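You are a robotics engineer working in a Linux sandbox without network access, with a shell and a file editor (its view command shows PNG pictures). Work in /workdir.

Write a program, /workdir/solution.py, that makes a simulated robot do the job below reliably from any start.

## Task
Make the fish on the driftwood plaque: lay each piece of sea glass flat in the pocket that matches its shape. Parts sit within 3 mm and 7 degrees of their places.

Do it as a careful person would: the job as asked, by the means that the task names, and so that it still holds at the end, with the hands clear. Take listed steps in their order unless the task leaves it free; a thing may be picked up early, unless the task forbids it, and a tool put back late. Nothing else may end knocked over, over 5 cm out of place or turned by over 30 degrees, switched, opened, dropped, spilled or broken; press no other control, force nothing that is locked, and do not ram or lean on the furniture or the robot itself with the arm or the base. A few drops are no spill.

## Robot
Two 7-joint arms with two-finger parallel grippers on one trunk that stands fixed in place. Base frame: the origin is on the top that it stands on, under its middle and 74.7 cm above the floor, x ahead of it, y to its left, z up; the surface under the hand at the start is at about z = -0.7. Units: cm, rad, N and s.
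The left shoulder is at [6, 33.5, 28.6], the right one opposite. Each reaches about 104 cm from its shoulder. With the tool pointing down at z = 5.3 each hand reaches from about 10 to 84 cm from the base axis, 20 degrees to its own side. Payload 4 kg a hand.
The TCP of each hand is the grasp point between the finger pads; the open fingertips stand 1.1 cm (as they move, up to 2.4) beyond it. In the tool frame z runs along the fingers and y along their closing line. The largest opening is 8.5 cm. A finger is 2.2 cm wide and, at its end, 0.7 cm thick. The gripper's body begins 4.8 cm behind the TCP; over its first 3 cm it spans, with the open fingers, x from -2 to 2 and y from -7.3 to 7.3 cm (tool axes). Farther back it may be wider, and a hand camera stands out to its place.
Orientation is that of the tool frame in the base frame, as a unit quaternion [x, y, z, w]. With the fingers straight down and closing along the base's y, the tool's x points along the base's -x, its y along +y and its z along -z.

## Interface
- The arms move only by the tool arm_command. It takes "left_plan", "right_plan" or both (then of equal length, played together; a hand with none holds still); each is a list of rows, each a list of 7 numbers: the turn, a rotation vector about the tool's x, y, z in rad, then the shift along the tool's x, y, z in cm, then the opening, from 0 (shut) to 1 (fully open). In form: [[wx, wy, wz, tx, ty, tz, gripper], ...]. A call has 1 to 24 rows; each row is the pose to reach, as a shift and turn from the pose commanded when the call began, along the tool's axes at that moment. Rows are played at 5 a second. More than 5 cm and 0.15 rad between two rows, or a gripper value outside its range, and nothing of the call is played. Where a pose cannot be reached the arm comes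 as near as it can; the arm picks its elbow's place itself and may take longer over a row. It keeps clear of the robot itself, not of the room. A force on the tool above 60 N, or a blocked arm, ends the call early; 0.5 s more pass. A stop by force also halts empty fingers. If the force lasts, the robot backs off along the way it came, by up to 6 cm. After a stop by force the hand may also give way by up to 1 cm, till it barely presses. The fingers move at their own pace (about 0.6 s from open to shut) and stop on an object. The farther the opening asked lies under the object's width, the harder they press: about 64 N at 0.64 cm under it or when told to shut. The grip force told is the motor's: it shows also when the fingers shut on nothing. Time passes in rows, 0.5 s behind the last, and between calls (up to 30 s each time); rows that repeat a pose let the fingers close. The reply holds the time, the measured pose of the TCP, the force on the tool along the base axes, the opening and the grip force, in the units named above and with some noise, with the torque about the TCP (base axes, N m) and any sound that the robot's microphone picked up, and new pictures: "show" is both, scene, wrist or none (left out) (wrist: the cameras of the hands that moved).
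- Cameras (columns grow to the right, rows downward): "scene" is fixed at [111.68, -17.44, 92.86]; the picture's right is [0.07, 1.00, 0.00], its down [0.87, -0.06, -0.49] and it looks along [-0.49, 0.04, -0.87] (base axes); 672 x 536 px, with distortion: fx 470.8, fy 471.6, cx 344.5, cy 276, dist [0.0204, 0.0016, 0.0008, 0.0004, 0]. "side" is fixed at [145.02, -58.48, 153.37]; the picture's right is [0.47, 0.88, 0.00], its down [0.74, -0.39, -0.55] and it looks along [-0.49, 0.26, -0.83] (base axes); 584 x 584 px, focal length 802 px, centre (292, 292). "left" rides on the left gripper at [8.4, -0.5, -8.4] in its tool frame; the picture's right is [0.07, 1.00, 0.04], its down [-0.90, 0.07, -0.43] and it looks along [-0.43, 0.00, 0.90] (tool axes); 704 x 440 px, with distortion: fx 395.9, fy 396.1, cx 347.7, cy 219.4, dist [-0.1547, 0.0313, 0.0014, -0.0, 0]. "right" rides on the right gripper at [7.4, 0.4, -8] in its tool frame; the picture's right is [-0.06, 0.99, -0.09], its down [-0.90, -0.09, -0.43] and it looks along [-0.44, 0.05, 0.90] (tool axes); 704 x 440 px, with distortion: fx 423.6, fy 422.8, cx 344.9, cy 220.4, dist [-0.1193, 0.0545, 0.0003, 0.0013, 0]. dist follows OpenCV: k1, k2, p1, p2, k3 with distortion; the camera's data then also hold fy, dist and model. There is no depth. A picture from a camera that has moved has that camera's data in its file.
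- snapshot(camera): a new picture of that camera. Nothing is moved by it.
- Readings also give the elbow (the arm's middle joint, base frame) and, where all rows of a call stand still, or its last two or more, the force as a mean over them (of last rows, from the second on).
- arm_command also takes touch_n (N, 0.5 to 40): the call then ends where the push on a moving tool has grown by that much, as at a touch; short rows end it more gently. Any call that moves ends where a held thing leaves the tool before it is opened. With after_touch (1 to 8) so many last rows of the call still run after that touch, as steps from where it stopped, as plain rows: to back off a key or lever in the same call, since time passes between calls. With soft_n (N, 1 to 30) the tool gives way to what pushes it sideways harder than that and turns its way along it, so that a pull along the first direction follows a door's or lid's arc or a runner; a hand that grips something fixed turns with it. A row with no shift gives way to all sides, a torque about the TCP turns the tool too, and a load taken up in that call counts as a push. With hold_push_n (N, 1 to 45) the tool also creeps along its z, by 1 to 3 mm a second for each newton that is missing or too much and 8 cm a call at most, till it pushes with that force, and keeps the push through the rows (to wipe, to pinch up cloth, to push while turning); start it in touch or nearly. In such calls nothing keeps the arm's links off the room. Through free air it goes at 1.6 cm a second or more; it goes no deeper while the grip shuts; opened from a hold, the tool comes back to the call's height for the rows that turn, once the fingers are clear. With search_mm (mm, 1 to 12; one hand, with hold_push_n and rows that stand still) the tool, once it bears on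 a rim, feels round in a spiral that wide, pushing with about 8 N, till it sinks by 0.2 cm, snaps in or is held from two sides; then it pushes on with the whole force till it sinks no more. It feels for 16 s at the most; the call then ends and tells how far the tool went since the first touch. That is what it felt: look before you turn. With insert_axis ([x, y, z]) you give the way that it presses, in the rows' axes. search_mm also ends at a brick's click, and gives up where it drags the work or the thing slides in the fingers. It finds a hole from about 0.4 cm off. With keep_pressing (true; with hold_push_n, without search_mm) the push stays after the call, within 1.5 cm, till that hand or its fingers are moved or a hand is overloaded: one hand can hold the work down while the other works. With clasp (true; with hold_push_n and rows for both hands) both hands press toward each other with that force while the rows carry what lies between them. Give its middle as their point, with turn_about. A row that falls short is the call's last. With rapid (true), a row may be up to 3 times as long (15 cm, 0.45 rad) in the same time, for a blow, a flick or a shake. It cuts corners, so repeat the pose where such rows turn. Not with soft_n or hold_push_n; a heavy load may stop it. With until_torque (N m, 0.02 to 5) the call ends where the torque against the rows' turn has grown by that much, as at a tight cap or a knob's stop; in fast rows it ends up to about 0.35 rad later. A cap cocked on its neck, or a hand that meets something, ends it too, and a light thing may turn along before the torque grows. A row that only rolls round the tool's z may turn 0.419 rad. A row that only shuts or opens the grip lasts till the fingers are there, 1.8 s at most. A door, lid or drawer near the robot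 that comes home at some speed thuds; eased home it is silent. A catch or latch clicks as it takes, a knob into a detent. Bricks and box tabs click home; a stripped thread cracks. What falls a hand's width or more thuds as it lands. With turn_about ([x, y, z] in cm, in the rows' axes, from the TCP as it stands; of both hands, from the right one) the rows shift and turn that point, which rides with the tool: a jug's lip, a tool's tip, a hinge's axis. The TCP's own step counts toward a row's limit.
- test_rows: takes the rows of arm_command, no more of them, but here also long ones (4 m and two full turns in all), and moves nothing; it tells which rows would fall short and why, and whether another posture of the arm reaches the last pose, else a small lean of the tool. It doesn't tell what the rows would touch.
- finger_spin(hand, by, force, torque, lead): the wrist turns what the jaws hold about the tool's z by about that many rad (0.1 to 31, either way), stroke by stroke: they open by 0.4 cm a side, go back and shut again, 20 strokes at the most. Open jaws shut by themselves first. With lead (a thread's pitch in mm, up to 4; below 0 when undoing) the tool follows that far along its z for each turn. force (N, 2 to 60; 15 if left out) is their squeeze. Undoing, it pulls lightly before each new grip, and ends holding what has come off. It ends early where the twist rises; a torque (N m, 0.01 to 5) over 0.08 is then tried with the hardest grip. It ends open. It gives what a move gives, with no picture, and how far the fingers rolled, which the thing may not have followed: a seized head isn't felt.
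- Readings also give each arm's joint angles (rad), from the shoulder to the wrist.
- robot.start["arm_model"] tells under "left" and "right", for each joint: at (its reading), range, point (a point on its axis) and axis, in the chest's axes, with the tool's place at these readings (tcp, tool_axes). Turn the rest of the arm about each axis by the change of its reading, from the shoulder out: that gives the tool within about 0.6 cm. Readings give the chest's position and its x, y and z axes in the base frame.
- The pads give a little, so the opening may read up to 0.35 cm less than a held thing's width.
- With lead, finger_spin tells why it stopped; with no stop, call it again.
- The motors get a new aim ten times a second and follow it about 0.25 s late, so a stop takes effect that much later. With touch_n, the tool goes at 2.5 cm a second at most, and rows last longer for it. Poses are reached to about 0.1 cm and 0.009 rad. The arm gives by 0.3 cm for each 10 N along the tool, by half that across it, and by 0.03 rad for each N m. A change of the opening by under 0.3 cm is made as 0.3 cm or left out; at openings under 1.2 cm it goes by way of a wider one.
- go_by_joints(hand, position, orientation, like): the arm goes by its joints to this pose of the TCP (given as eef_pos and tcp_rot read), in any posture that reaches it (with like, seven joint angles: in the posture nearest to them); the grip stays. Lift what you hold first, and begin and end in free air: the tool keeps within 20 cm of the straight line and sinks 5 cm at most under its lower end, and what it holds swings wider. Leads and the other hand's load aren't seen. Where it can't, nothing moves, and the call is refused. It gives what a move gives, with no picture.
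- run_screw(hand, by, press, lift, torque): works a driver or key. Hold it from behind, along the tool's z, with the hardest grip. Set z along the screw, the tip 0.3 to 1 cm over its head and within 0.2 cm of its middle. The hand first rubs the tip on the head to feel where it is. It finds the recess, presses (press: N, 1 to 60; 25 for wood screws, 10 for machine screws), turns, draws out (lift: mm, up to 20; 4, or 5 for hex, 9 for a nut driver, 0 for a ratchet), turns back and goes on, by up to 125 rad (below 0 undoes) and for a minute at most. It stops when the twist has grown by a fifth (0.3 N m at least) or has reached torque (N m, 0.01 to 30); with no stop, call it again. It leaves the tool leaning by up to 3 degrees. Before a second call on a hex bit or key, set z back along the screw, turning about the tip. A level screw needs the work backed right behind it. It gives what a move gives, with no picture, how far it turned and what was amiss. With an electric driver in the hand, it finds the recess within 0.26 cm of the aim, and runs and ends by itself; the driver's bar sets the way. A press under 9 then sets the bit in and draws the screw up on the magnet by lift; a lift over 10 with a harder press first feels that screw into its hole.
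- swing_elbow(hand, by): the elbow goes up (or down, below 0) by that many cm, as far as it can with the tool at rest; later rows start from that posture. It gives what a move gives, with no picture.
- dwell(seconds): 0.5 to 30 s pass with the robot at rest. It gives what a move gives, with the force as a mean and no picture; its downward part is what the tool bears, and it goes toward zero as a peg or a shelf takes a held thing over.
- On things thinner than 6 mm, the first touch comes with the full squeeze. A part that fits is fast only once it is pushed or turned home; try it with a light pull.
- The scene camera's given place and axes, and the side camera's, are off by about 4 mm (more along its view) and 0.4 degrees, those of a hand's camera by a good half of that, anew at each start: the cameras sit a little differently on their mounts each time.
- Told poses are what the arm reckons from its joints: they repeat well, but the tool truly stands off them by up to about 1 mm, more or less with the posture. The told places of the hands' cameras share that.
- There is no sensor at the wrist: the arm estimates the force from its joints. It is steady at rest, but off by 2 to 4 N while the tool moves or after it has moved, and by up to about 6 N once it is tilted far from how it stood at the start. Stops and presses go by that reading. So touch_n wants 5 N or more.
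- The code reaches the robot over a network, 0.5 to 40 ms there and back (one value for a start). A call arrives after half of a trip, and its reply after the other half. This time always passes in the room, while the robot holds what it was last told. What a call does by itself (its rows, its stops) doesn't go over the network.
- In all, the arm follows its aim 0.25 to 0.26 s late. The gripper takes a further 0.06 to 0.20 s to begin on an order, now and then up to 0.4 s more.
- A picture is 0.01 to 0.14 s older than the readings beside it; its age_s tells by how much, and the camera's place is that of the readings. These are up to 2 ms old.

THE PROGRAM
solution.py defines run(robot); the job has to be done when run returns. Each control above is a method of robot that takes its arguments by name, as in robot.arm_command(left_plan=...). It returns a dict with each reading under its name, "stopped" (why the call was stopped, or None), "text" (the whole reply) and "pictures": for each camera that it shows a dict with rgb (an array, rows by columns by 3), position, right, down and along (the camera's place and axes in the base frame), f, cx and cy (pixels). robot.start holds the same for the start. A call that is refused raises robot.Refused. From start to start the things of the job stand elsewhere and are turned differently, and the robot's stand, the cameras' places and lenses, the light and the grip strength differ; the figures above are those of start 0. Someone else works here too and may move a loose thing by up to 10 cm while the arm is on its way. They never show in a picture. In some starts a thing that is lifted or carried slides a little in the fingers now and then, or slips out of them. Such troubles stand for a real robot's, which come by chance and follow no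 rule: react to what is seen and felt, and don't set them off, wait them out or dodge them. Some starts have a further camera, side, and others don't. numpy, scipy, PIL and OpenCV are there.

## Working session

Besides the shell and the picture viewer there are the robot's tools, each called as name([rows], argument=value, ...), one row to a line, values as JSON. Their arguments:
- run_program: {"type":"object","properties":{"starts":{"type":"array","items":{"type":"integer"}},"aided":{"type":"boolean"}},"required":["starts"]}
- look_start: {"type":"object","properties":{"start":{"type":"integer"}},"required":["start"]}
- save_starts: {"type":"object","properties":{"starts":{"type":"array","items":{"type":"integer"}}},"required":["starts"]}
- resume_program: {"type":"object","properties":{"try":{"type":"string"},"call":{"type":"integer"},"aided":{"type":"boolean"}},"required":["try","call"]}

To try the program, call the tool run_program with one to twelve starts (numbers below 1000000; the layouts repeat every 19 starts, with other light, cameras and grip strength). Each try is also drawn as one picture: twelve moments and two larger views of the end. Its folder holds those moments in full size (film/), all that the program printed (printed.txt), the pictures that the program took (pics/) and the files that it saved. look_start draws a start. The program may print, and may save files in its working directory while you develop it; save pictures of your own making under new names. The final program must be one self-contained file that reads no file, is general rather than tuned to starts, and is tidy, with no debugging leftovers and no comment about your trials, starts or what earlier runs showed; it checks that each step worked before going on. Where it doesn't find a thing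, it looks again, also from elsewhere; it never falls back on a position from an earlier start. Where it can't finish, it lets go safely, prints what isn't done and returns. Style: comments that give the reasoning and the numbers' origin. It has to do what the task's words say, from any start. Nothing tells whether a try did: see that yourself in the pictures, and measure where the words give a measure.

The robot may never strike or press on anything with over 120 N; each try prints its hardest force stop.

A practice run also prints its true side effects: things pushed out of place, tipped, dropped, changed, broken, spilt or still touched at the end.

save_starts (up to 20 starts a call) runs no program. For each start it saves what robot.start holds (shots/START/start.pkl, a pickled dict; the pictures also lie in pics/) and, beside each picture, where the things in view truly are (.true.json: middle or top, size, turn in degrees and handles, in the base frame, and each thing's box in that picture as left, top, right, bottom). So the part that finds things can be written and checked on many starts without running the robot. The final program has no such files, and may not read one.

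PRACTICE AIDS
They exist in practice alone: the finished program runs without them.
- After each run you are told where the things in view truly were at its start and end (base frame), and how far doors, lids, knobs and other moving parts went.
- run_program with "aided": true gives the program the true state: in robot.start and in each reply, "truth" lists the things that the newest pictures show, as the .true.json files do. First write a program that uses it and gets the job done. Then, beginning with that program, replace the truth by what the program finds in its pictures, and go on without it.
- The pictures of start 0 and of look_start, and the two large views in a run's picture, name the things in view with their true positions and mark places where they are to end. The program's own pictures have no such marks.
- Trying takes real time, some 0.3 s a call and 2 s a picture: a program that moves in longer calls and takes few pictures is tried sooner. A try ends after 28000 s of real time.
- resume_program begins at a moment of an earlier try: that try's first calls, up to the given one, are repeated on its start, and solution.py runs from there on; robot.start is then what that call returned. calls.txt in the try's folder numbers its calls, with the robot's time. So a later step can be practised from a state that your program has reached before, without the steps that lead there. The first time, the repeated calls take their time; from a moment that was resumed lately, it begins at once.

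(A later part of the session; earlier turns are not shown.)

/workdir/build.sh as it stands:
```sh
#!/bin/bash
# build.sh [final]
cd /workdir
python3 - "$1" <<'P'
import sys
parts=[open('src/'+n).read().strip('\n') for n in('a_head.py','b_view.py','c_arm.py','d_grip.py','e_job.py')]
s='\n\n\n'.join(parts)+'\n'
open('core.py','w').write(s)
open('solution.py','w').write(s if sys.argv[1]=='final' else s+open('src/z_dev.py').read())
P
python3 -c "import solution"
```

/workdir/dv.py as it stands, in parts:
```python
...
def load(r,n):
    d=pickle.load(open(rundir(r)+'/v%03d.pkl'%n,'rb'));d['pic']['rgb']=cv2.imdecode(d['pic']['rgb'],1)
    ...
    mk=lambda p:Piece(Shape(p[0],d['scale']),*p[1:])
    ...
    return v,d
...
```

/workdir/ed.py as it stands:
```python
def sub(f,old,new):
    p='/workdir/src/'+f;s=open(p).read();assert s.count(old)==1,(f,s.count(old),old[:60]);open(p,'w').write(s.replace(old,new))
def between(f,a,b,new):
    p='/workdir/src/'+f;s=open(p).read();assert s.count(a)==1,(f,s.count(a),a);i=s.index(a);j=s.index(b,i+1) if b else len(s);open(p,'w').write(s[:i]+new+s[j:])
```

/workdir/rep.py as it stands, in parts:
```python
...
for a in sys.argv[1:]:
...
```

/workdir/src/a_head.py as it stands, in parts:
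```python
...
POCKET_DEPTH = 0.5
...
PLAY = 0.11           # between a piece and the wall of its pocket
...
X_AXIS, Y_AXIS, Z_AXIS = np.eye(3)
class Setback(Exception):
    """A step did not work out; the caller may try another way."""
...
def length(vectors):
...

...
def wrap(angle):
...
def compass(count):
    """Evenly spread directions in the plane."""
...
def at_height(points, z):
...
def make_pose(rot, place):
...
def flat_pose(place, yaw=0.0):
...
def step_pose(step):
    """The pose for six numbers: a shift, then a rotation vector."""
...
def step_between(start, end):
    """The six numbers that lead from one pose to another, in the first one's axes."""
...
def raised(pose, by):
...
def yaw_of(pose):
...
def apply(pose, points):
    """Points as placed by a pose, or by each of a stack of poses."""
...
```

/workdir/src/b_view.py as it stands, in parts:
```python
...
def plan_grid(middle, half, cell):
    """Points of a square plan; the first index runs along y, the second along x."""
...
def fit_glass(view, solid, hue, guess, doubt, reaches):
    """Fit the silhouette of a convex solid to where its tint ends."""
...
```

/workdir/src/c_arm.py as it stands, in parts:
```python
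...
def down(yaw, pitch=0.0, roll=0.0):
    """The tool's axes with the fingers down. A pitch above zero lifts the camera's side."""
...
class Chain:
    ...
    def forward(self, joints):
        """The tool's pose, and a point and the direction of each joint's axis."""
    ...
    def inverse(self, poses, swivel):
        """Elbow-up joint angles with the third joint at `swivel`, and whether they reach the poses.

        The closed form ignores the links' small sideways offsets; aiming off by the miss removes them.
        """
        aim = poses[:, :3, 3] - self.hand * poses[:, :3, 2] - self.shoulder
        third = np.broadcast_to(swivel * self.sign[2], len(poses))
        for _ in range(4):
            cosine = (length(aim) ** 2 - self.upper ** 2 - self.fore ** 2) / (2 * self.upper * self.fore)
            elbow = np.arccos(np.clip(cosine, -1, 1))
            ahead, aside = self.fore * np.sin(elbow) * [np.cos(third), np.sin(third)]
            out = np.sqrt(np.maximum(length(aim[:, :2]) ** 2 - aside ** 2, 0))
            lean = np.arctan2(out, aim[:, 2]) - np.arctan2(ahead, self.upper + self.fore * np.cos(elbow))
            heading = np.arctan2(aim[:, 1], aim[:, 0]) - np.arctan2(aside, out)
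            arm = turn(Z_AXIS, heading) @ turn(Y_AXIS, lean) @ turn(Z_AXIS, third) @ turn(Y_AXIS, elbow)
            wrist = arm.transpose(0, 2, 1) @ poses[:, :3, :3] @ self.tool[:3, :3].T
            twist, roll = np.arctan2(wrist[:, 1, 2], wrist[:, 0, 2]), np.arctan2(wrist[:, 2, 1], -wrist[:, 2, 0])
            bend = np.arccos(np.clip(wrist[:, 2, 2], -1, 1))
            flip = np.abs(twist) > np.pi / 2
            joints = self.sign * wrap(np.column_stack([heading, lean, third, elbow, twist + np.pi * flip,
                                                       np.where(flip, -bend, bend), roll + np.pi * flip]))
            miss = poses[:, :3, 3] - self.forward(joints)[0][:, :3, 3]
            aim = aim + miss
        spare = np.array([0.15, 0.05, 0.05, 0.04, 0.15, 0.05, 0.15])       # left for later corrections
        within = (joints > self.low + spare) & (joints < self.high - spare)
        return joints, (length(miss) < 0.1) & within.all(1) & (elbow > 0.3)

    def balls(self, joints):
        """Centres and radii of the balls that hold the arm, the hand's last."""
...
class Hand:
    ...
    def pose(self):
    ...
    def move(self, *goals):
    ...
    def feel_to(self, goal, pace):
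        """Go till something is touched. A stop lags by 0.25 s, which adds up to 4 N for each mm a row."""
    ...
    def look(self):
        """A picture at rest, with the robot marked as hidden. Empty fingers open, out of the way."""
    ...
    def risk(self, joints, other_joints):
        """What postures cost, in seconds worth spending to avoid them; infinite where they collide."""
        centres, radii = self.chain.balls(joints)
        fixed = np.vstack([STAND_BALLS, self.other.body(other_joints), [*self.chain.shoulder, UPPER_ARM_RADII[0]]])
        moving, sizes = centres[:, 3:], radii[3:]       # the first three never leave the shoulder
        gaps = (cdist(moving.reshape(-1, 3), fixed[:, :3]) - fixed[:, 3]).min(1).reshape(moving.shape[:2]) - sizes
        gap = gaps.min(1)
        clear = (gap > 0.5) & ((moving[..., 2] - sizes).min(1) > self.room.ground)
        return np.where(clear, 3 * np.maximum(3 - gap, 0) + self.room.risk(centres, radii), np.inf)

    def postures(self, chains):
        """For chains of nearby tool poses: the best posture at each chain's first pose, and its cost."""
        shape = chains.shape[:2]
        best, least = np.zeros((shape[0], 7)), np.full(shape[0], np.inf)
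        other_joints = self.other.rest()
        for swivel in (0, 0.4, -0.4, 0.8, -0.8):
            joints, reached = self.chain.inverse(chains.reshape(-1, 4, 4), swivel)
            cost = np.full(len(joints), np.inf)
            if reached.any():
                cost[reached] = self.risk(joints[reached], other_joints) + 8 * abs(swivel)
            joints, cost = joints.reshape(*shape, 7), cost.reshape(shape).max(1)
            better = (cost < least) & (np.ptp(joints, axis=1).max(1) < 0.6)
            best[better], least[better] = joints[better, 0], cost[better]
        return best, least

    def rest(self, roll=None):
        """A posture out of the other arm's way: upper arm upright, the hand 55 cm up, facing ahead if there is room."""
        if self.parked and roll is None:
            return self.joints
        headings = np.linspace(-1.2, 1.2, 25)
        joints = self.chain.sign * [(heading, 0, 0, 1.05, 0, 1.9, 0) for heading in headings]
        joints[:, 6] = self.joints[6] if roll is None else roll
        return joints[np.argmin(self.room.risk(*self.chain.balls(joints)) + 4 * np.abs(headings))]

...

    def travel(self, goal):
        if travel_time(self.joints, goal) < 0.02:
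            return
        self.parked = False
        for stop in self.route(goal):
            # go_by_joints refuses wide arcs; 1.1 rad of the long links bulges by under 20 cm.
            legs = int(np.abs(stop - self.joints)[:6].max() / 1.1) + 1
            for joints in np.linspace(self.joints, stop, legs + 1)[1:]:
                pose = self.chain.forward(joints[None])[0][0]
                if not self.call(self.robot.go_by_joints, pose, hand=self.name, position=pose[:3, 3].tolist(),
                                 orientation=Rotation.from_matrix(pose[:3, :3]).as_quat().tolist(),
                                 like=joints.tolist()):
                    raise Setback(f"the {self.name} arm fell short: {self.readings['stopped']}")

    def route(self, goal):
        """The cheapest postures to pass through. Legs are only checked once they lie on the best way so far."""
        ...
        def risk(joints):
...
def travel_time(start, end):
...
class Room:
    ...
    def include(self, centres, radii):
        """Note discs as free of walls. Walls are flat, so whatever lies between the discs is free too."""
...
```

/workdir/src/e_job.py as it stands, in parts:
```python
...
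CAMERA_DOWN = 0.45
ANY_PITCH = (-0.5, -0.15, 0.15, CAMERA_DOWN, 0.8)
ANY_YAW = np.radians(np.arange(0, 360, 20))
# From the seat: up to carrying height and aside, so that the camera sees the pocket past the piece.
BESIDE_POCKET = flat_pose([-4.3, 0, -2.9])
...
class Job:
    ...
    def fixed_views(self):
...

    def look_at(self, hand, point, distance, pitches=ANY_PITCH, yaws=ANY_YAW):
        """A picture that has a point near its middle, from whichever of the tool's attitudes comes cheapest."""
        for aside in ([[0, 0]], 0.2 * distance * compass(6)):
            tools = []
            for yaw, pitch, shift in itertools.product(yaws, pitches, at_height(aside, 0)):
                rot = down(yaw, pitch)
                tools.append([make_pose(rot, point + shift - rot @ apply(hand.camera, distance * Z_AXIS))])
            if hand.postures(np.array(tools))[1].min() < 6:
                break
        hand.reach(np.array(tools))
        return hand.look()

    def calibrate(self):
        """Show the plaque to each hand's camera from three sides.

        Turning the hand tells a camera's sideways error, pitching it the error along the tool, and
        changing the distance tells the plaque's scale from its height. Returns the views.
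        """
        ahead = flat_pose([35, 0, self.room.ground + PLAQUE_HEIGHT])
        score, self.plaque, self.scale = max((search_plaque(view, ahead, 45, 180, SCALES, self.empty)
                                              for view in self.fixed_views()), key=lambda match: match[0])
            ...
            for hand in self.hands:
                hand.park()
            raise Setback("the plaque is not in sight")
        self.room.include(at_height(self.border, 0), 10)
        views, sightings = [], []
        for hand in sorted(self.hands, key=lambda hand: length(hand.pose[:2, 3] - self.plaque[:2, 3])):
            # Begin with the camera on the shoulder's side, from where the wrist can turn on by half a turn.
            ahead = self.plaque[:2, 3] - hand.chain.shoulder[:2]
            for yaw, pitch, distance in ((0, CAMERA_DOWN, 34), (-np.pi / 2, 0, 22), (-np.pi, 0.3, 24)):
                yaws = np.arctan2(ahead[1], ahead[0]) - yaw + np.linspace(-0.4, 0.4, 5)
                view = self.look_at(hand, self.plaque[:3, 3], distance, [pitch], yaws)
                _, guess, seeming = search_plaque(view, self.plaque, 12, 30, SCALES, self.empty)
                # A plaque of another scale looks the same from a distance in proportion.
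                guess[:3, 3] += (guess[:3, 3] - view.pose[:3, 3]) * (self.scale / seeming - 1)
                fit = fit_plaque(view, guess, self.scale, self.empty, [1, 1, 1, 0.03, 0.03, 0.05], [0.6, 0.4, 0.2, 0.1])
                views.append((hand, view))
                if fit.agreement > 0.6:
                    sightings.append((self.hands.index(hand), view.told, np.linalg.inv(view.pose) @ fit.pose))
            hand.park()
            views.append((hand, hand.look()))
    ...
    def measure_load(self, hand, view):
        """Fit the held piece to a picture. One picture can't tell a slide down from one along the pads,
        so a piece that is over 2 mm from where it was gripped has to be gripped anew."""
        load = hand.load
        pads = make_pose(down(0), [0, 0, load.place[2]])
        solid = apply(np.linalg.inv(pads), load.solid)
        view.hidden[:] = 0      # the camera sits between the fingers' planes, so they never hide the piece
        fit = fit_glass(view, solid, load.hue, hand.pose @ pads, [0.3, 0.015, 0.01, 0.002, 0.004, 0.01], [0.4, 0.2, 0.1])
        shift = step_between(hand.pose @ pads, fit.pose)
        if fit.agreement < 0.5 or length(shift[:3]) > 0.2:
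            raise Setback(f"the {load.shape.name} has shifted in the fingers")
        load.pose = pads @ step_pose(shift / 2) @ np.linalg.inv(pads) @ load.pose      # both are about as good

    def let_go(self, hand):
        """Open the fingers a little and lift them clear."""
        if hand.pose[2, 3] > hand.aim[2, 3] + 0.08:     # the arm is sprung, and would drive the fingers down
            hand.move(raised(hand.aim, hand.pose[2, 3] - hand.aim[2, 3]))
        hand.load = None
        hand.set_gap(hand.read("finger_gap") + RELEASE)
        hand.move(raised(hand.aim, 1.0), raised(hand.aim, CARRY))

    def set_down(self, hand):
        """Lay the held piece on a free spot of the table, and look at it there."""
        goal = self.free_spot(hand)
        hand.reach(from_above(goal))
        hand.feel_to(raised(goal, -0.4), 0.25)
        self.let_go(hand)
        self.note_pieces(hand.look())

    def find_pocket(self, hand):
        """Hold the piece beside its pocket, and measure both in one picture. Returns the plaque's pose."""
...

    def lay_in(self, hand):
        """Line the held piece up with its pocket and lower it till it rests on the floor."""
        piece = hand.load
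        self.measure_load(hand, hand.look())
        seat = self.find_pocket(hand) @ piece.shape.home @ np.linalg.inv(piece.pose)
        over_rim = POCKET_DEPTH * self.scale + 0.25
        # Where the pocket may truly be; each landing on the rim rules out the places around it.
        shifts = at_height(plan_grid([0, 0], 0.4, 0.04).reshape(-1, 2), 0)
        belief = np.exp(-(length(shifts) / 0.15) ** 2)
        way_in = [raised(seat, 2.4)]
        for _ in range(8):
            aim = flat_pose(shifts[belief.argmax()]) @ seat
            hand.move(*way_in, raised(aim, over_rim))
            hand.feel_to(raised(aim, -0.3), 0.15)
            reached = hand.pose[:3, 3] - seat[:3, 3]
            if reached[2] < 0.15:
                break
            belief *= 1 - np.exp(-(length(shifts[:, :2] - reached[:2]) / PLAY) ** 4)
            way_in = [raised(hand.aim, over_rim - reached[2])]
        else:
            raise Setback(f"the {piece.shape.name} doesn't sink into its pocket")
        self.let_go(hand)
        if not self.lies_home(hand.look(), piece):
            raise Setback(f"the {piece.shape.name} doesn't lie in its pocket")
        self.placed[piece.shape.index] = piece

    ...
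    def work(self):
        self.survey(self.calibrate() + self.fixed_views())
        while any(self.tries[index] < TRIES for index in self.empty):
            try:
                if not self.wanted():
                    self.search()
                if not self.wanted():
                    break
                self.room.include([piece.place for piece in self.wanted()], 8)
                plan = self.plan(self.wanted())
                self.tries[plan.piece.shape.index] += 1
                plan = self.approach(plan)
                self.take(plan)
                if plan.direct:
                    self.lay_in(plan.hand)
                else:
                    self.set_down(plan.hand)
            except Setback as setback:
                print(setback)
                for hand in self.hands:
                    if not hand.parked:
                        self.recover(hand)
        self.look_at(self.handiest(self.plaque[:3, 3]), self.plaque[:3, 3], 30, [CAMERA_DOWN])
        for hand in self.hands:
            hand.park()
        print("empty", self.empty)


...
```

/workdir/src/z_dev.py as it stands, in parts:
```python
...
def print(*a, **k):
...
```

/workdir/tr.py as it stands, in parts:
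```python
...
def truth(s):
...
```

```bash
cd /workdir && python3 - <<'E'
from ed import *
sub('c_arm.py','''        spare = np.array([0.15, 0.05, 0.05, 0.04, 0.15, 0.05, 0.15])       # left for later corrections
        within = (joints > self.low + spare) & (joints < self.high - spare)
        return joints, (length(miss) < 0.1) & within.all(1) & (elbow > 0.3)
''','''        return joints, (length(miss) < 0.1) & (self.leeway(joints) > 0.3) & (elbow > 0.3)

    def leeway(self, joints):
        """How far the joints are from their limits, where 1 is what corrections of a few cm may use up."""
        return (np.minimum(joints - self.low, self.high - joints) / [0.2, 0.08, 0.08, 0.07, 0.2, 0.08, 0.25]).min(1)
''')
between('c_arm.py','        gap = gaps.min(1)\n','    def postures','''        gap = gaps.min(1)
        clear = (gap > 0.3) & ((moving[..., 2] - sizes).min(1) > self.room.ground)
        # Costs rise steeply ahead of each limit, so that a plan survives the corrections made on the way.
        tight = np.interp(gap, [0.3, 1, 3], [40, 6, 0]) + np.interp(self.chain.leeway(joints), [0.3, 1], [30, 0])
        return np.where(clear, tight + self.room.risk(centres, radii), np.inf)

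''')
between('c_arm.py','    def rest(self','    def travel(','''    def rest(self):
        """A posture out of the other arm's way: upper arm upright, the hand 55 cm up, facing ahead if there is room."""
        if self.parked:
            return self.joints
        headings = np.linspace(-1.2, 1.2, 25)
        joints = self.chain.sign * [(heading, 0, 0, 1.05, 0, 1.9, 0) for heading in headings]
        joints[:, 6] = self.joints[6]
        return joints[np.argmin(self.room.risk(*self.chain.balls(joints)) + 4 * np.abs(headings))]

    def park(self):
        self.travel(self.rest())
        self.parked = True

    def reach(self, chains, extra_costs=0):
        """Go to the first pose of the cheapest chain, with the other arm out of the way."""
        joints, cost = self.postures(chains)
        if not np.isfinite(cost.min()):
            raise Setback(f"the {self.name} hand can't get there")
        self.other.park()
        self.travel(joints[np.argmin(cost + extra_costs + travel_time(self.joints, joints))])

''')
between('e_job.py','    def look_at(','    def calibrate','''    def look_at(self, hand, point, distance, yaw=None, pitch=0.3):
        """A picture that has a point near its middle, from about this attitude of the tool if the arm can take it."""
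        tools, costs = [], []
        asides = at_height(np.vstack([[0, 0], 0.2 * distance * compass(6)]), 0)
        for turned, pitched, aside in itertools.product(np.linspace(-3, 3, 21), np.linspace(-0.8, 0.4, 7), asides):
            rot = down((yaw or 0) + turned, pitch + pitched)
            tools.append([make_pose(rot, point + aside - rot @ apply(hand.camera, distance * Z_AXIS))])
            costs.append(8 * aside.any() + (6 * abs(pitched) if yaw is None else 20 * turned ** 2 + 30 * abs(pitched)))
        hand.reach(np.array(tools), costs)
        return hand.look()

''')
sub('e_job.py','''                yaws = np.arctan2(ahead[1], ahead[0]) - yaw + np.linspace(-0.4, 0.4, 5)
                view = self.look_at(hand, self.plaque[:3, 3], distance, [pitch], yaws)
''','''                view = self.look_at(hand, self.plaque[:3, 3], distance, np.arctan2(ahead[1], ahead[0]) + yaw, pitch)
''')
sub('e_job.py','((0, CAMERA_DOWN, 34), (-np.pi / 2, 0, 22), (-np.pi, 0.3, 24))','((0.2, CAMERA_DOWN, 34), (1.6, 0, 22), (2.9, 0.3, 24))')
sub('e_job.py','''ANY_PITCH = (-0.5, -0.15, 0.15, CAMERA_DOWN, 0.8)
ANY_YAW = np.radians(np.arange(0, 360, 20))
''','')
sub('e_job.py','30, [CAMERA_DOWN])','30, pitch=CAMERA_DOWN)')
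between('e_job.py','        fit = fit_glass(view, solid, load.hue','    def let_go','''        fit = fit_glass(view, solid, load.hue, hand.pose @ pads, [0.3, 0.015, 0.01, 0.002, 0.004, 0.04], [0.4, 0.2, 0.1])
        shift = step_between(hand.pose @ pads, fit.pose)
        slide = np.hypot(length(shift[:3]), 2 * shift[5])       # of a corner 2 cm from the middle
        if fit.agreement < 0.5 or slide > 0.2:
            raise Setback(f"the {load.shape.name} has shifted in the fingers")
        # Two measurements of one place differ by about 0.6 mm and are averaged; more is a true slide.
        load.pose = pads @ step_pose(shift * np.interp(slide, [0.07, 0.2], [0.5, 0.9])) @ np.linalg.inv(pads) @ load.pose

''')
between('e_job.py','    def lay_in(','        self.let_go(hand)\n        if not self.lies_home','''    def sink(self, hand, seat, tries):
        """Lower the tool till it is felt to stop. Returns whether it got to its seat, not only to the rim."""
        over_rim = POCKET_DEPTH * self.scale + 0.25
        # Where the pocket may truly be; each landing on the rim rules out the places around it.
        shifts = at_height(plan_grid([0, 0], 0.4, 0.04).reshape(-1, 2), 0)
        belief = np.exp(-(length(shifts) / 0.15) ** 2)
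        way_in = raised(seat, 2.4)
        for _ in range(tries):
            aim = flat_pose(shifts[belief.argmax()]) @ seat
            hand.move(way_in, raised(aim, over_rim))
            hand.feel_to(raised(aim, -0.3), 0.15)
            reached = hand.pose[:3, 3] - seat[:3, 3]
            if reached[2] < 0.15:
                return True
            belief *= 1 - np.exp(-(length(shifts[:, :2] - reached[:2]) / PLAY) ** 4)
            way_in = raised(hand.aim, over_rim - reached[2])
        hand.move(raised(hand.aim, 2.0))
        return False

    def lay_in(self, hand):
        """Line the held piece up with its pocket and lay it on the floor. If that fails, measure again."""
        piece = hand.load
        self.measure_load(hand, hand.look())
        for tries in (2, 6):
            home = self.find_pocket(hand) @ piece.shape.home
            if self.sink(hand, home @ np.linalg.inv(piece.pose), tries):
                break
        else:
            raise Setback(f"the {piece.shape.name} doesn't sink into its pocket")
''')
E
./build.sh && cat > tp.py <<'E'
import pickle,tr,time
from dv import *
class Fake:
    Refused=KeyError
    def __init__(s,n): s.start=pickle.load(open(f'shots/{n}/start.pkl','rb'))
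    def snapshot(s,camera): return s.start
if __name__=='__main__':
  for s in range(19):
    j=Job(Fake(s));pq=[t for t in tr.truth(s) if 'plaque' in t['name']][0];j.scale=pq['size'][0]/32
    j.plaque=flat_pose(np.array(pq['centre'])+[0,0,1],np.radians(pq['yaw']));j.fixed_views();j.room.include(at_height(j.border,0),10)
    out=[];t=time.time()
    for h in j.hands:
        def trav(goal,h=h):
            if travel_time(h.joints,goal)<.02:return
            n=len(h.route(goal));h.readings[h.name+'_joint angles']=goal;h.parked=False;h.n=n
        h.travel=trav;h.look=lambda:None
    for h in j.hands:
        a=j.plaque[:2,3]-h.chain.shoulder[:2];a=np.arctan2(a[1],a[0])
        for yaw,pitch,dist in((.2,CAMERA_DOWN,34),(1.6,0,22),(2.9,.3,24)):
            j.look_at(h,j.plaque[:3,3],dist,a+yaw,pitch);p=h.chain.forward(h.joints[None])[0][0]
            out.append('%.1f/%.2f c%.0f n%d'%(wrap(yaw_of(p)+np.pi-a-1.5)+1.5,np.arcsin(p[2,0]),h.risk(h.joints[None],h.other.joints)[0],h.n))
        h.park();out.append('|')
    print(s,j.plaque[:2,3],*out,'%.1f'%(time.time()-t))
E
python3 tp.py
```

```text
0 [53.3 -7.2] 0.5/0.05 c0 n1 1.6/0.00 c0 n1 2.9/0.30 c0 n1 | -0.1/0.25 c0 n1 1.6/0.00 c0 n1 2.9/0.30 c0 n1 | 1.5
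1 [33.2 11.1] -0.1/0.45 c0 n1 1.6/-0.00 c0 n1 2.9/0.30 c0 n1 | -0.4/0.25 c0 n1 1.6/-0.00 c0 n1 2.9/0.30 c0 n1 | 1.6
2 [32.2 -4.1] 0.5/0.45 c0 n1 1.6/0.00 c0 n1 2.9/0.30 c0 n1 | -0.1/0.45 c0 n1 1.6/0.00 c0 n1 2.9/0.30 c0 n1 | 1.6
3 [36.6 -4.9] 0.5/0.45 c1 n1 1.6/0.00 c0 n1 2.9/0.30 c0 n1 | -0.1/0.45 c0 n1 1.6/0.00 c0 n1 2.9/0.30 c0 n1 | 2.0
4 [ 29.5 -12.7] 0.5/0.45 c0 n1 1.6/-0.00 c0 n1 2.9/0.30 c0 n1 | -0.1/0.45 c0 n1 1.6/-0.00 c0 n1 2.9/0.30 c0 n1 | 1.5
5 [38.3  5.5] 0.5/0.45 c1 n1 1.6/-0.00 c0 n1 2.9/0.30 c0 n1 | 0.5/0.45 c1 n1 1.6/-0.00 c0 n1 2.9/0.30 c0 n1 | 1.5
6 [ 20.5 -11.7] 0.5/0.45 c1 n1 1.6/-0.00 c0 n1 2.9/0.30 c0 n1 | 0.5/0.25 c0 n1 1.6/-0.00 c0 n1 2.9/0.10 c0 n1 | 1.7
7 [37.2  0.6] 0.5/0.45 c2 n1 1.6/0.00 c0 n1 2.9/0.30 c0 n1 | -0.4/0.45 c3 n1 1.6/-0.00 c0 n1 2.9/0.30 c0 n1 | 2.5
8 [32.  -8.6] 0.5/0.45 c0 n1 1.6/0.00 c0 n1 2.9/0.30 c0 n1 | -0.1/0.45 c0 n1 1.6/0.00 c0 n1 2.9/0.30 c0 n1 | 1.7
9 [33.6 -2. ] 0.5/0.45 c0 n1 1.6/0.00 c0 n1 2.9/0.30 c0 n1 | -0.4/0.45 c0 n1 1.6/0.00 c0 n1 2.9/0.30 c0 n1 | 2.3
10 [32.7 -3.1] 0.5/0.45 c0 n1 1.6/0.00 c0 n1 2.9/0.30 c0 n1 | 0.5/0.45 c0 n1 1.6/0.00 c0 n1 2.9/0.30 c0 n1 | 1.4
11 [34.3 -5.6] 0.5/0.45 c0 n1 1.6/-0.00 c0 n1 2.9/0.30 c0 n1 | -0.1/0.45 c0 n1 1.6/0.00 c0 n1 2.9/0.30 c0 n1 | 1.4
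12 [30.9 -8.7] 0.5/0.45 c0 n1 1.6/-0.00 c0 n1 2.9/0.30 c0 n1 | -0.1/0.45 c0 n1 1.6/0.00 c0 n1 2.9/0.30 c0 n1 | 1.5
13 [35.2  8.1] -0.1/0.45 c0 n1 1.6/0.00 c0 n1 2.9/0.30 c0 n1 | -0.4/0.25 c0 n1 1.6/-0.00 c0 n1 2.9/0.30 c0 n1 | 1.5
14 [35.4 -5.6] 0.5/0.45 c0 n1 1.6/0.00 c0 n1 2.9/0.30 c0 n1 | -0.1/0.45 c0 n1 1.6/-0.00 c0 n1 2.9/0.30 c0 n1 | 1.6
15 [26.4  5.9] 0.5/0.45 c0 n1 1.6/-0.00 c0 n1 2.9/0.30 c0 n1 | -0.1/0.45 c0 n1 1.6/-0.00 c0 n1 2.9/0.30 c0 n1 | 1.3
16 [35.  -8.3] 0.5/0.45 c0 n1 1.6/-0.00 c0 n1 2.9/0.30 c0 n1 | -0.1/0.45 c0 n1 1.6/-0.00 c0 n1 2.9/0.30 c0 n1 | 1.4
17 [33.8 -0.6] -0.1/0.45 c0 n1 1.6/0.00 c0 n1 2.9/0.30 c0 n1 | -0.1/0.45 c0 n1 1.6/0.00 c0 n1 2.9/0.30 c0 n1 | 1.9
18 [31.3 -5.1] 0.5/0.45 c0 n1 1.6/-0.00 c0 n1 2.9/0.30 c0 n1 | -0.1/0.45 c0 n1 1.6/0.00 c0 n1 2.9/0.30 c0 n1 | 1.4
```

run_program(starts=[0,3,4,5,7,8,9,10], aided=true)

```text
start 0: the program ran to its end; ended at 431 s after 228 calls; force stops 0; side effects: none; picture: runs/009_start0/film.png
truly, at the start (base frame, cm): sea glass piece middle [59.2, 6.2, 0.1], turned 65.0 degrees; sea glass piece middle [31.3, -19.1, 0.1], turned 139.0 degrees; sea glass piece middle [67.8, 9.2, 0.1], turned 54.0 degrees; sea glass piece middle [31.5, -4.9, 0.1], turned -27.0 degrees; sea glass piece middle [47.4, -28.1, 0.1], turned -131.0 degrees; sea glass piece middle [17.1, -3.9, 0.1], turned 16.0 degrees; sea glass piece middle [99.6, -12.1, 0.1], turned -51.0 degrees; sea glass piece middle [64.3, -29.5, 0.1], turned -10.0 degrees; sea glass piece middle [72.9, -41.3, 0.1], turned 121.0 degrees; sea glass piece middle [16.0, -19.6, 0.1], turned 145.0 degrees; driftwood plaque middle [53.3, -7.2, 0.4], turned -14.0 degrees; pottery shard middle [20.7, 8.6, -0.3], turned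 19.0 degrees; plant saucer middle [25.2, 31.6, 0.7], turned -2.0 degrees
truly, at the end (base frame, cm): sea glass piece middle [41.9, -4.4, 1.7], turned -14.0 degrees; sea glass piece middle [46.5, -5.5, 1.7], turned -14.0 degrees; sea glass piece middle [50.0, -6.4, 1.7], turned -14.0 degrees; sea glass piece middle [53.6, -7.3, 1.7], turned -13.0 degrees; sea glass piece middle [57.9, -8.2, 1.7], turned -13.0 degrees; sea glass piece middle [64.3, -6.8, 1.7], turned -13.0 degrees; sea glass piece middle [62.7, -12.3, 1.7], turned -13.0 degrees; sea glass piece middle [53.1, -1.1, 1.7], turned -12.0 degrees; sea glass piece middle [48.7, -12.2, 1.7], turned -14.0 degrees; sea glass piece middle [42.6, 1.4, 1.7], turned -15.0 degrees
the rear slice has shifted in the fingers
the upper tail fin slipped out of the fingers
empty []
sim 431 s, real 331 s, cpu 27 s

start 3: the program ran to its end; ended at 488 s after 255 calls; force stops 0; side effects: none; picture: runs/009_start3/film.png
truly, at the start (base frame, cm): sea glass piece middle [53.4, 0.1, 0.4], turned -114.0 degrees; sea glass piece middle [38.3, -50.5, 0.5], turned -97.0 degrees; sea glass piece middle [62.0, 8.6, 0.5], turned 60.0 degrees; sea glass piece middle [27.6, -46.6, 0.5], turned 100.0 degrees; sea glass piece middle [16.0, -7.6, 0.5], turned -59.0 degrees; sea glass piece middle [25.5, -32.4, 0.5], turned -112.0 degrees; sea glass piece middle [34.3, 21.8, 0.5], turned -109.0 degrees; sea glass piece middle [8.8, 19.0, 0.5], turned -179.0 degrees; sea glass piece middle [48.0, -23.7, 0.5], turned 55.0 degrees; sea glass piece middle [15.4, 10.0, 0.5], turned 155.0 degrees; pottery shard middle [47.6, 21.8, 0.0], turned -17.0 degrees; plant saucer middle [69.5, 33.1, 1.1], turned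 -89.0 degrees; driftwood plaque middle [36.6, -4.9, 0.8], turned -99.0 degrees; pottery shard middle [45.0, -38.2, 0.0], turned -117.0 degrees
truly, at the end (base frame, cm): sea glass piece middle [38.7, 6.9, 2.1], turned -99.0 degrees; sea glass piece middle [37.8, 2.1, 2.1], turned -99.0 degrees; sea glass piece middle [37.2, -1.4, 2.1], turned -99.0 degrees; sea glass piece middle [36.7, -5.2, 2.1], turned -99.0 degrees; sea glass piece middle [35.9, -9.8, 2.1], turned -100.0 degrees; sea glass piece middle [37.8, -16.0, 2.1], turned -99.0 degrees; sea glass piece middle [32.2, -14.9, 2.1], turned -99.0 degrees; sea glass piece middle [42.9, -4.3, 2.1], turned -99.0 degrees; sea glass piece middle [31.1, -0.8, 2.1], turned -100.0 degrees; sea glass piece middle [44.7, 6.6, 2.1], turned -100.0 degrees
the front slice has shifted in the fingers
the bubble doesn't sink into its pocket
empty []
sim 488 s, real 379 s, cpu 30 s

start 4: the program ran to its end; ended at 461 s after 227 calls; force stops 0; side effects: none; picture: runs/009_start4/film.png
truly, at the start (base frame, cm): sea glass piece middle [28.8, -42.4, 0.5], turned 42.0 degrees; sea glass piece middle [44.1, -11.8, 0.5], turned -159.0 degrees; sea glass piece middle [33.5, 10.7, 0.5], turned -28.0 degrees; sea glass piece middle [43.3, -23.0, 0.5], turned 10.0 degrees; sea glass piece middle [21.5, -43.6, 0.5], turned -108.0 degrees; sea glass piece middle [26.7, -56.7, 0.5], turned -84.0 degrees; sea glass piece middle [27.7, 30.0, 0.5], turned -175.0 degrees; sea glass piece middle [24.3, 11.9, 0.5], turned -28.0 degrees; sea glass piece middle [4.1, 23.8, 0.5], turned -102.0 degrees; sea glass piece middle [13.6, -23.6, 0.5], turned 23.0 degrees; pottery shard middle [39.9, 17.2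, 0.1], turned -61.0 degrees; pottery shard middle [37.3, -42.0, 0.1], turned -70.0 degrees; driftwood plaque middle [29.5, -12.7, 0.8], turned -92.0 degrees; plant saucer middle [63.2, 32.8, 1.2], turned -100.0 degrees; mug middle [60.5, -63.0, 4.9], turned -172.0 degrees
truly, at the end (base frame, cm): sea glass piece middle [30.0, -2.1, 1.9], turned -92.0 degrees; sea glass piece middle [29.9, -6.4, 1.9], turned -92.0 degrees; sea glass piece middle [29.7, -9.7, 1.9], turned -92.0 degrees; sea glass piece middle [29.5, -12.9, 1.9], turned -92.0 degrees; sea glass piece middle [29.4, -17.0, 1.9], turned -93.0 degrees; sea glass piece middle [31.7, -22.3, 1.9], turned -92.0 degrees; sea glass piece middle [26.6, -22.1, 1.9], turned -92.0 degrees; sea glass piece middle [35.0, -11.6, 1.9], turned -91.0 degrees; sea glass piece middle [24.3, -9.7, 1.9], turned -93.0 degrees; sea glass piece middle [35.3, -1.8, 1.9], turned -93.0 degrees
empty []
sim 461 s, real 358 s, cpu 34 s

start 5: the program ran to its end; ended at 439 s after 225 calls; force stops 0; side effects: none; picture: runs/009_start5/film.png
truly, at the start (base frame, cm): sea glass piece middle [27.8, 28.0, 0.4], turned -179.0 degrees; sea glass piece middle [22.2, 11.8, 0.4], turned -17.0 degrees; sea glass piece middle [61.5, -12.9, 0.4], turned 130.0 degrees; sea glass piece middle [56.3, 11.9, 0.4], turned -102.0 degrees; sea glass piece middle [31.1, -25.0, 0.4], turned 49.0 degrees; sea glass piece middle [25.5, 45.0, 0.4], turned 40.0 degrees; sea glass piece middle [20.8, -16.5, 0.4], turned 58.0 degrees; sea glass piece middle [19.8, -7.5, 0.4], turned -35.0 degrees; sea glass piece middle [37.6, -15.1, 0.4], turned -89.0 degrees; sea glass piece middle [56.6, 23.6, 0.4], turned 72.0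 degrees; mug middle [63.9, -41.0, 4.4], turned -69.0 degrees; pottery shard middle [42.7, -34.6, 0.0], turned -93.0 degrees; driftwood plaque middle [38.3, 5.5, 0.7], turned -99.0 degrees; pottery shard middle [46.3, 38.7, 0.0], turned 121.0 degrees
truly, at the end (base frame, cm): sea glass piece middle [40.3, 17.1, 2.0], turned -99.0 degrees; sea glass piece middle [39.5, 12.4, 2.0], turned -99.0 degrees; sea glass piece middle [38.9, 8.9, 2.0], turned -99.0 degrees; sea glass piece middle [38.3, 5.2, 2.0], turned -98.0 degrees; sea glass piece middle [37.7, 0.7, 2.0], turned -99.0 degrees; sea glass piece middle [39.5, -5.4, 2.0], turned -99.0 degrees; sea glass piece middle [34.0, -4.3, 2.0], turned -99.0 degrees; sea glass piece middle [44.4, 6.1, 2.0], turned -98.0 degrees; sea glass piece middle [32.9, 9.5, 2.0], turned -99.0 degrees; sea glass piece middle [46.1, 16.7, 2.0], turned -100.0 degrees
the back fin has shifted in the fingers
the back fin is not where it was seen
the front slice is not where it was seen
empty []
sim 439 s, real 347 s, cpu 30 s

start 7: the program ran to its end; ended at 481 s after 244 calls; force stops 0; side effects: none; picture: runs/009_start7/film.png
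truly, at the start (base frame, cm): sea glass piece middle [16.3, 31.4, 0.4], turned 66.0 degrees; sea glass piece middle [40.4, -28.3, 0.4], turned -12.0 degrees; sea glass piece middle [42.9, 21.7, 0.4], turned 172.0 degrees; sea glass piece middle [21.3, 39.4, 0.4], turned -164.0 degrees; sea glass piece middle [8.4, -19.5, 0.4], turned 44.0 degrees; sea glass piece middle [19.5, -3.6, 0.4], turned -174.0 degrees; sea glass piece middle [29.2, -31.5, 0.4], turned 139.0 degrees; sea glass piece middle [17.0, -25.0, 0.4], turned 175.0 degrees; sea glass piece middle [20.9, 22.2, 0.4], turned 140.0 degrees; sea glass piece middle [32.4, -23.9, 0.4], turned -31.0 degrees; pottery shard middle [35.0, 32.2, 0.1], turned 7.0 degrees; plant saucer middle [52.5, 47.0, 1.1], turned -57.0 degrees; driftwood plaque middle [37.2, 0.6, 0.7], turned -89.0 degrees; pottery shard middle [55.8, -29.1, 0.1], turned -112.0 degrees
truly, at the end (base frame, cm): sea glass piece middle [37.1, 11.1, 1.9], turned -90.0 degrees; sea glass piece middle [37.2, 6.8, 1.9], turned -89.0 degrees; sea glass piece middle [37.2, 3.8, 1.9], turned -90.0 degrees; sea glass piece middle [37.2, 0.5, 1.9], turned -90.0 degrees; sea glass piece middle [37.3, -3.7, 1.9], turned -90.0 degrees; sea glass piece middle [39.9, -8.7, 1.9], turned -88.0 degrees; sea glass piece middle [34.8, -8.5, 1.9], turned -89.0 degrees; sea glass piece middle [42.4, 2.1, 1.9], turned -89.0 degrees; sea glass piece middle [31.8, 3.4, 1.9], turned -90.0 degrees; sea glass piece middle [42.2, 11.7, 1.9], turned -89.0 degrees
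the fingers didn't close on the upper tail fin as planned
the rear slice slipped out of the fingers
the rear slice slipped out of the fingers
empty []
sim 481 s, real 370 s, cpu 33 s

start 8: the program ran to its end; ended at 469 s after 233 calls; force stops 0; side effects: none; picture: runs/009_start8/film.png
truly, at the start (base frame, cm): sea glass piece middle [24.8, 15.6, 0.0], turned -77.0 degrees; sea glass piece middle [53.5, 9.2, 0.0], turned 173.0 degrees; sea glass piece middle [48.2, -30.3, 0.0], turned -100.0 degrees; sea glass piece middle [38.8, -57.9, 0.0], turned -6.0 degrees; sea glass piece middle [57.1, -19.6, 0.0], turned -83.0 degrees; sea glass piece middle [3.9, 21.0, 0.0], turned -71.0 degrees; sea glass piece middle [30.5, 30.1, 0.0], turned 168.0 degrees; sea glass piece middle [25.0, -43.8, 0.0], turned 15.0 degrees; sea glass piece middle [10.5, 1.7, 0.0], turned 13.0 degrees; sea glass piece middle [15.7, -32.1, 0.0], turned -60.0 degrees; pottery shard middle [37.4, 16.3, -0.4], turned -44.0 degrees; driftwood plaque middle [32.0, -8.6, 0.3], turned -81.0 degrees; pottery shard middle [52.3, -39.9, -0.4], turned -134.0 degrees; plant saucer middle [55.7, 37.2, 0.8], turned -72.0 degrees
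truly, at the end (base frame, cm): sea glass piece middle [30.3, 2.7, 1.6], turned -81.0 degrees; sea glass piece middle [31.0, -1.8, 1.6], turned -81.0 degrees; sea glass piece middle [31.6, -5.4, 1.6], turned -81.0 degrees; sea glass piece middle [32.2, -8.8, 1.6], turned -80.0 degrees; sea glass piece middle [32.8, -13.2, 1.6], turned -81.0 degrees; sea glass piece middle [36.5, -18.2, 1.6], turned -81.0 degrees; sea glass piece middle [31.1, -18.9, 1.6], turned -81.0 degrees; sea glass piece middle [37.5, -6.3, 1.6], turned -80.0 degrees; sea glass piece middle [25.8, -6.5, 1.6], turned -81.0 degrees; sea glass piece middle [35.7, 4.1, 1.6], turned -81.0 degrees
empty []
sim 469 s, real 366 s, cpu 35 s

start 9: the program ran to its end; ended at 444 s after 212 calls; force stops 0; side effects: none; picture: runs/009_start9/film.png
truly, at the start (base frame, cm): sea glass piece middle [14.0, 7.7, 0.4], turned 74.0 degrees; sea glass piece middle [50.5, 1.4, 0.4], turned -49.0 degrees; sea glass piece middle [49.3, -20.8, 0.4], turned -13.0 degrees; sea glass piece middle [19.0, -37.8, 0.4], turned -19.0 degrees; sea glass piece middle [24.9, 35.4, 0.4], turned -128.0 degrees; sea glass piece middle [16.4, 26.7, 0.4], turned -75.0 degrees; sea glass piece middle [50.3, 18.8, 0.4], turned 150.0 degrees; sea glass piece middle [14.1, -24.2, 0.4], turned -176.0 degrees; sea glass piece middle [10.9, -3.4, 0.4], turned 84.0 degrees; sea glass piece middle [53.2, -6.7, 0.4], turned 106.0 degrees; plant saucer middle [63.5, 36.1, 1.0], turned 179.0 degrees; pottery shard middle [39.5, 27.6, 0.0], turned -72.0 degrees; driftwood plaque middle [33.6, -2.0, 0.7], turned -91.0 degrees; pottery shard middle [35.9, -31.3, 0.0], turned 83.0 degrees
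truly, at the end (base frame, cm): sea glass piece middle [34.0, 9.8, 2.0], turned -91.0 degrees; sea glass piece middle [33.8, 5.0, 2.0], turned -91.0 degrees; sea glass piece middle [33.7, 1.3, 2.0], turned -92.0 degrees; sea glass piece middle [33.7, -2.3, 2.0], turned -91.0 degrees; sea glass piece middle [33.7, -6.8, 2.0], turned -91.0 degrees; sea glass piece middle [36.3, -12.8, 2.0], turned -91.0 degrees; sea glass piece middle [30.6, -12.3, 2.0], turned -91.0 degrees; sea glass piece middle [39.6, -0.6, 2.0], turned -91.0 degrees; sea glass piece middle [27.7, 1.3, 2.0], turned -92.0 degrees; sea glass piece middle [39.8, 10.4, 2.0], turned -92.0 degrees
empty []
sim 444 s, real 345 s, cpu 31 s

start 10: the program ran to its end; ended at 367 s after 187 calls; force stops 0; side effects: none; picture: runs/009_start10/film.png
truly, at the start (base frame, cm): sea glass piece middle [14.9, 14.5, 0.5], turned 81.0 degrees; sea glass piece middle [42.1, 21.0, 0.5], turned -131.0 degrees; sea glass piece middle [33.6, -37.2, 0.5], turned -168.0 degrees; sea glass piece middle [39.4, -44.3, 0.5], turned -28.0 degrees; sea glass piece middle [24.2, -44.5, 0.5], turned -21.0 degrees; sea glass piece middle [4.3, 17.0, 0.5], turned -99.0 degrees; sea glass piece middle [50.8, -6.9, 0.5], turned 18.0 degrees; sea glass piece middle [23.8, -33.0, 0.5], turned -116.0 degrees; sea glass piece middle [18.9, -5.8, 0.5], turned -29.0 degrees; sea glass piece middle [32.1, 20.4, 0.5], turned 88.0 degrees; driftwood plaque middle [32.7, -3.1, 0.8], turned -90.0 degrees; mug middle [63.3, -54.0, 5.0], turned -156.0 degrees; pottery shard middle [45.9, -38.8, 0.2], turned 104.0 degrees
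truly, at the end (base frame, cm): sea glass piece middle [32.8, 7.4, 1.9], turned -89.0 degrees; sea glass piece middle [32.8, 3.2, 1.9], turned -90.0 degrees; sea glass piece middle [32.7, 0.0, 1.9], turned -90.0 degrees; sea glass piece middle [32.8, -3.4, 1.9], turned -90.0 degrees; sea glass piece middle [32.8, -7.4, 1.9], turned -89.0 degrees; sea glass piece middle [35.4, -12.7, 1.9], turned -90.0 degrees; sea glass piece middle [30.3, -12.4, 1.9], turned -89.0 degrees; sea glass piece middle [38.1, -1.8, 1.9], turned -89.0 degrees; sea glass piece middle [27.4, -0.3, 1.9], turned -91.0 degrees; sea glass piece middle [38.0, 8.0, 1.9], turned -90.0 degrees
empty []
sim 367 s, real 295 s, cpu 25 s
```

```bash
cd /workdir && python3 rep.py 9 | grep -E '==|!.*(slip|shift|sink|not|didn)|Z.* Z|RELAY' | cut -c1-210; for s in 0 7; do grep -B5 -A3 'PRINT.*\(slipped\|close\)' runs/009_start$s/dev.log | grep -v 'VIEW\|loose' | cut -c1-170; done
```

```text
== runs/009_start0
  74 #3 l c2.0 h.97/+1 p.98 h.87/+2 p.98 h.75/-32 !89.8 the rear slice has shifted in the fingers
 242 #5 l c9.4 h.80/+5 !247.1 the upper tail fin slipped out of the fingers
 352 #6 r RELAY lean 0.90 c66.9
== runs/009_start10
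 315 #4 r RELAY lean 0.30 c52.6
== runs/009_start3
 130 #4 r RELAY lean 0.60 c53.2
 156 #1 r c4.6 h.90/+8 p.94 h.70/-18 p.93 h.34/-26 !174.9 the front slice has shifted in the fingers
 244 #9 r c8.4 h.89/-6 p.93 h.68/-17 p.93 h.59/-3 !285.8 the bubble doesn't sink into its pocket
== runs/009_start4
 247 #6 r RELAY lean 0.00 c45.5
 306 #9 l RELAY lean 0.30 c49.5
 359 #4 l RELAY lean 0.30 c49.3
 415 #8 r RELAY lean 0.45 c71.8
== runs/009_start5
 110 #7 l c7.2 h.90/+2 p.88 h.56/-20 !119.4 the back fin has shifted in the fingers !138.3 the back fin is not where it was seen !157.1 the front slice is not where it was seen
 358 #5 r RELAY lean 0.30 c49.4
== runs/009_start7
  74 #5 l c4.2 !75.8 the fingers didn't close on the upper tail fin as planned
 341 #3 r RELAY lean 0.15 c48.8 !343.7 the rear slice slipped out of the fingers
 358 #3 r RELAY lean 0.30 c50.6 !361.3 the rear slice slipped out of the fingers
 376 #3 r RELAY lean 0.45 c52.5
 432 #0 r RELAY lean 0.45 c51.5
== runs/009_start8
 241 #7 r RELAY lean 0.30 c49.1
 298 #8 l RELAY lean 0.90 c61.8
 362 #9 l RELAY lean 0.45 c52.3
 423 #5 r RELAY lean 0.45 c55.8
== runs/009_start9
 332 #5 l RELAY lean 0.60 c53.0
 386 #8 r RELAY lean 0.60 c58.5
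 244.3   . arm l move<take [17.22, -4.66, 6.71] F [1.2, 0.9, -2.4] gap 2.96 31.0 q3 0.04  
 245.2   . arm l look<lay_in [17.22, -4.65, 6.68] F [1.1, 1.1, -2.3] gap 2.96 31.3 q3 0.04  
 245.2 fit_glass measure_load<lay_in v39 agree 0.80 vis 1.00 [ 0.047  0.055 -0.002 -0.     0.    -0.01 ]
 247.1   . go_ l travel<reach<find_pocket<lay_in [29.28, -11.95, 6.66] F [3.4, 2.5, -1.2] gap 2.48 0.0 dq 0.26 stopped (left hand): the held thing left the tool; the comm
 247.1 PRINT the upper tail fin slipped out of the fingers
 249.0   . arm l set_gap<let_go<recover [29.32, -11.93, 6.63] F [-0.2, 1.4, -0.2] gap 2.87 0.1 q3 0.04  
 250.3   . arm l move<let_go<recover [28.88, -12.0, 11.0] F [-0.7, 2.2, -0.4] gap 2.87 0.1 q3 0.04  
 251.8   . arm l look<recover [28.88, -12.01, 10.98] F [-0.8, 2.3, -0.7] gap 8.52 0.0 q3 0.04  
  70.9 PLAN #5 left cost 4.2 w 2.61 gripcost 0.5 lean 0.00 t0.1 grasp (19.37 -2.99 2.74 -134.8) 
  72.4   . arm l move<take [19.41, -2.98, 4.72] F [0.1, -0.8, 0.9] gap 3.74 0.1 q3 -0.04  
  74.3   . arm l feel_to<take [19.41, -2.94, 2.73] F [0.6, -0.2, 1.8] gap 3.74 0.0 q3 -0.04  
  74.3 FEEL take False rest [ 0.061 -0.009 -0.01 ]
  75.8   . arm l set_gap<take [19.41, -2.94, 2.73] F [0.6, -0.2, 1.8] gap 2.16 0.0 q3 -0.04  
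  75.8 PRINT the fingers didn't close on the upper tail fin as planned
  77.1   . arm l set_gap<let_go<recover [19.41, -2.94, 2.73] F [0.5, -0.2, 1.8] gap 2.56 0.0 q3 -0.04  
  78.4   . arm l move<let_go<recover [19.39, -2.98, 7.03] F [-0.6, 0.9, -0.6] gap 2.56 0.0 q3 -0.06  
  79.7   . arm l look<recover [19.4, -2.98, 7.03] F [-0.7, 1.0, -0.6] gap 8.53 0.0 q3 -0.06  
--
 339.1   . arm r move<take [20.94, 40.14, 4.47] F [-1.4, 1.9, -1.3] gap 4.03 0.1 q3 -0.01  
 341.0   . arm r feel_to<take [20.97, 40.19, 2.43] F [1.2, 3.1, -1.8] gap 4.03 0.0 q3 -0.01  
 341.0 FEEL take False rest [-0.026 -0.028 -0.057]
 342.5   . arm r set_gap<take [20.98, 40.18, 2.44] F [1.4, 2.1, -2.5] gap 2.99 34.2 q3 -0.01  
 343.7   . arm r move<take [20.94, 40.24, 6.94] F [-2.2, 1.4, -2.6] gap 2.52 0.2 q3 -0.01 stopped in row 4 (right hand): the held thing left the tool; the comma 
 343.7 PRINT the rear slice slipped out of the fingers
 344.8   . arm r set_gap<let_go<recover [20.94, 40.22, 6.97] F [-0.7, 1.2, -4.0] gap 2.92 0.1 q3 -0.01  
 346.1   . arm r move<let_go<recover [20.94, 40.16, 11.2] F [0.1, -0.2, -2.7] gap 2.92 0.0 q3 -0.01  
 347.4   . arm r look<recover [20.97, 40.21, 11.29] F [0.3, -0.3, -1.8] gap 8.5 0.1 q3 -0.01  
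--
 356.5   . arm r move<take [20.98, 40.83, 4.53] F [0.5, 0.7, -1.5] gap 4.1 0.1 q3 -0.02  
 358.4   . arm r feel_to<take [20.95, 40.85, 2.58] F [0.5, 1.6, -2.4] gap 4.1 0.2 q3 -0.02  
 358.4 FEEL take False rest [-0.005  0.016  0.014]
 359.9   . arm r set_gap<take [20.95, 40.86, 2.58] F [0.5, 1.6, -2.3] gap 2.99 34.5 q3 -0.02  
 361.3   . arm r move<take [20.97, 40.85, 6.89] F [2.0, -0.1, -3.2] gap 2.52 0.0 q3 -0.02 stopped in row 4 (right hand): the held thing left the tool; the comma 
 361.3 PRINT the rear slice slipped out of the fingers
 362.4   . arm r set_gap<let_go<recover [20.97, 40.86, 6.88] F [2.1, -0.2, -3.1] gap 2.92 0.1 q3 -0.02  
 363.8   . arm r move<let_go<recover [20.96, 40.84, 11.27] F [0.1, 1.5, -1.9] gap 2.92 0.1 q3 -0.02  
 365.1   . arm r look<recover [20.97, 40.85, 11.18] F [0.0, 1.6, -2.0] gap 8.53 0.2 q3 -0.02  
```

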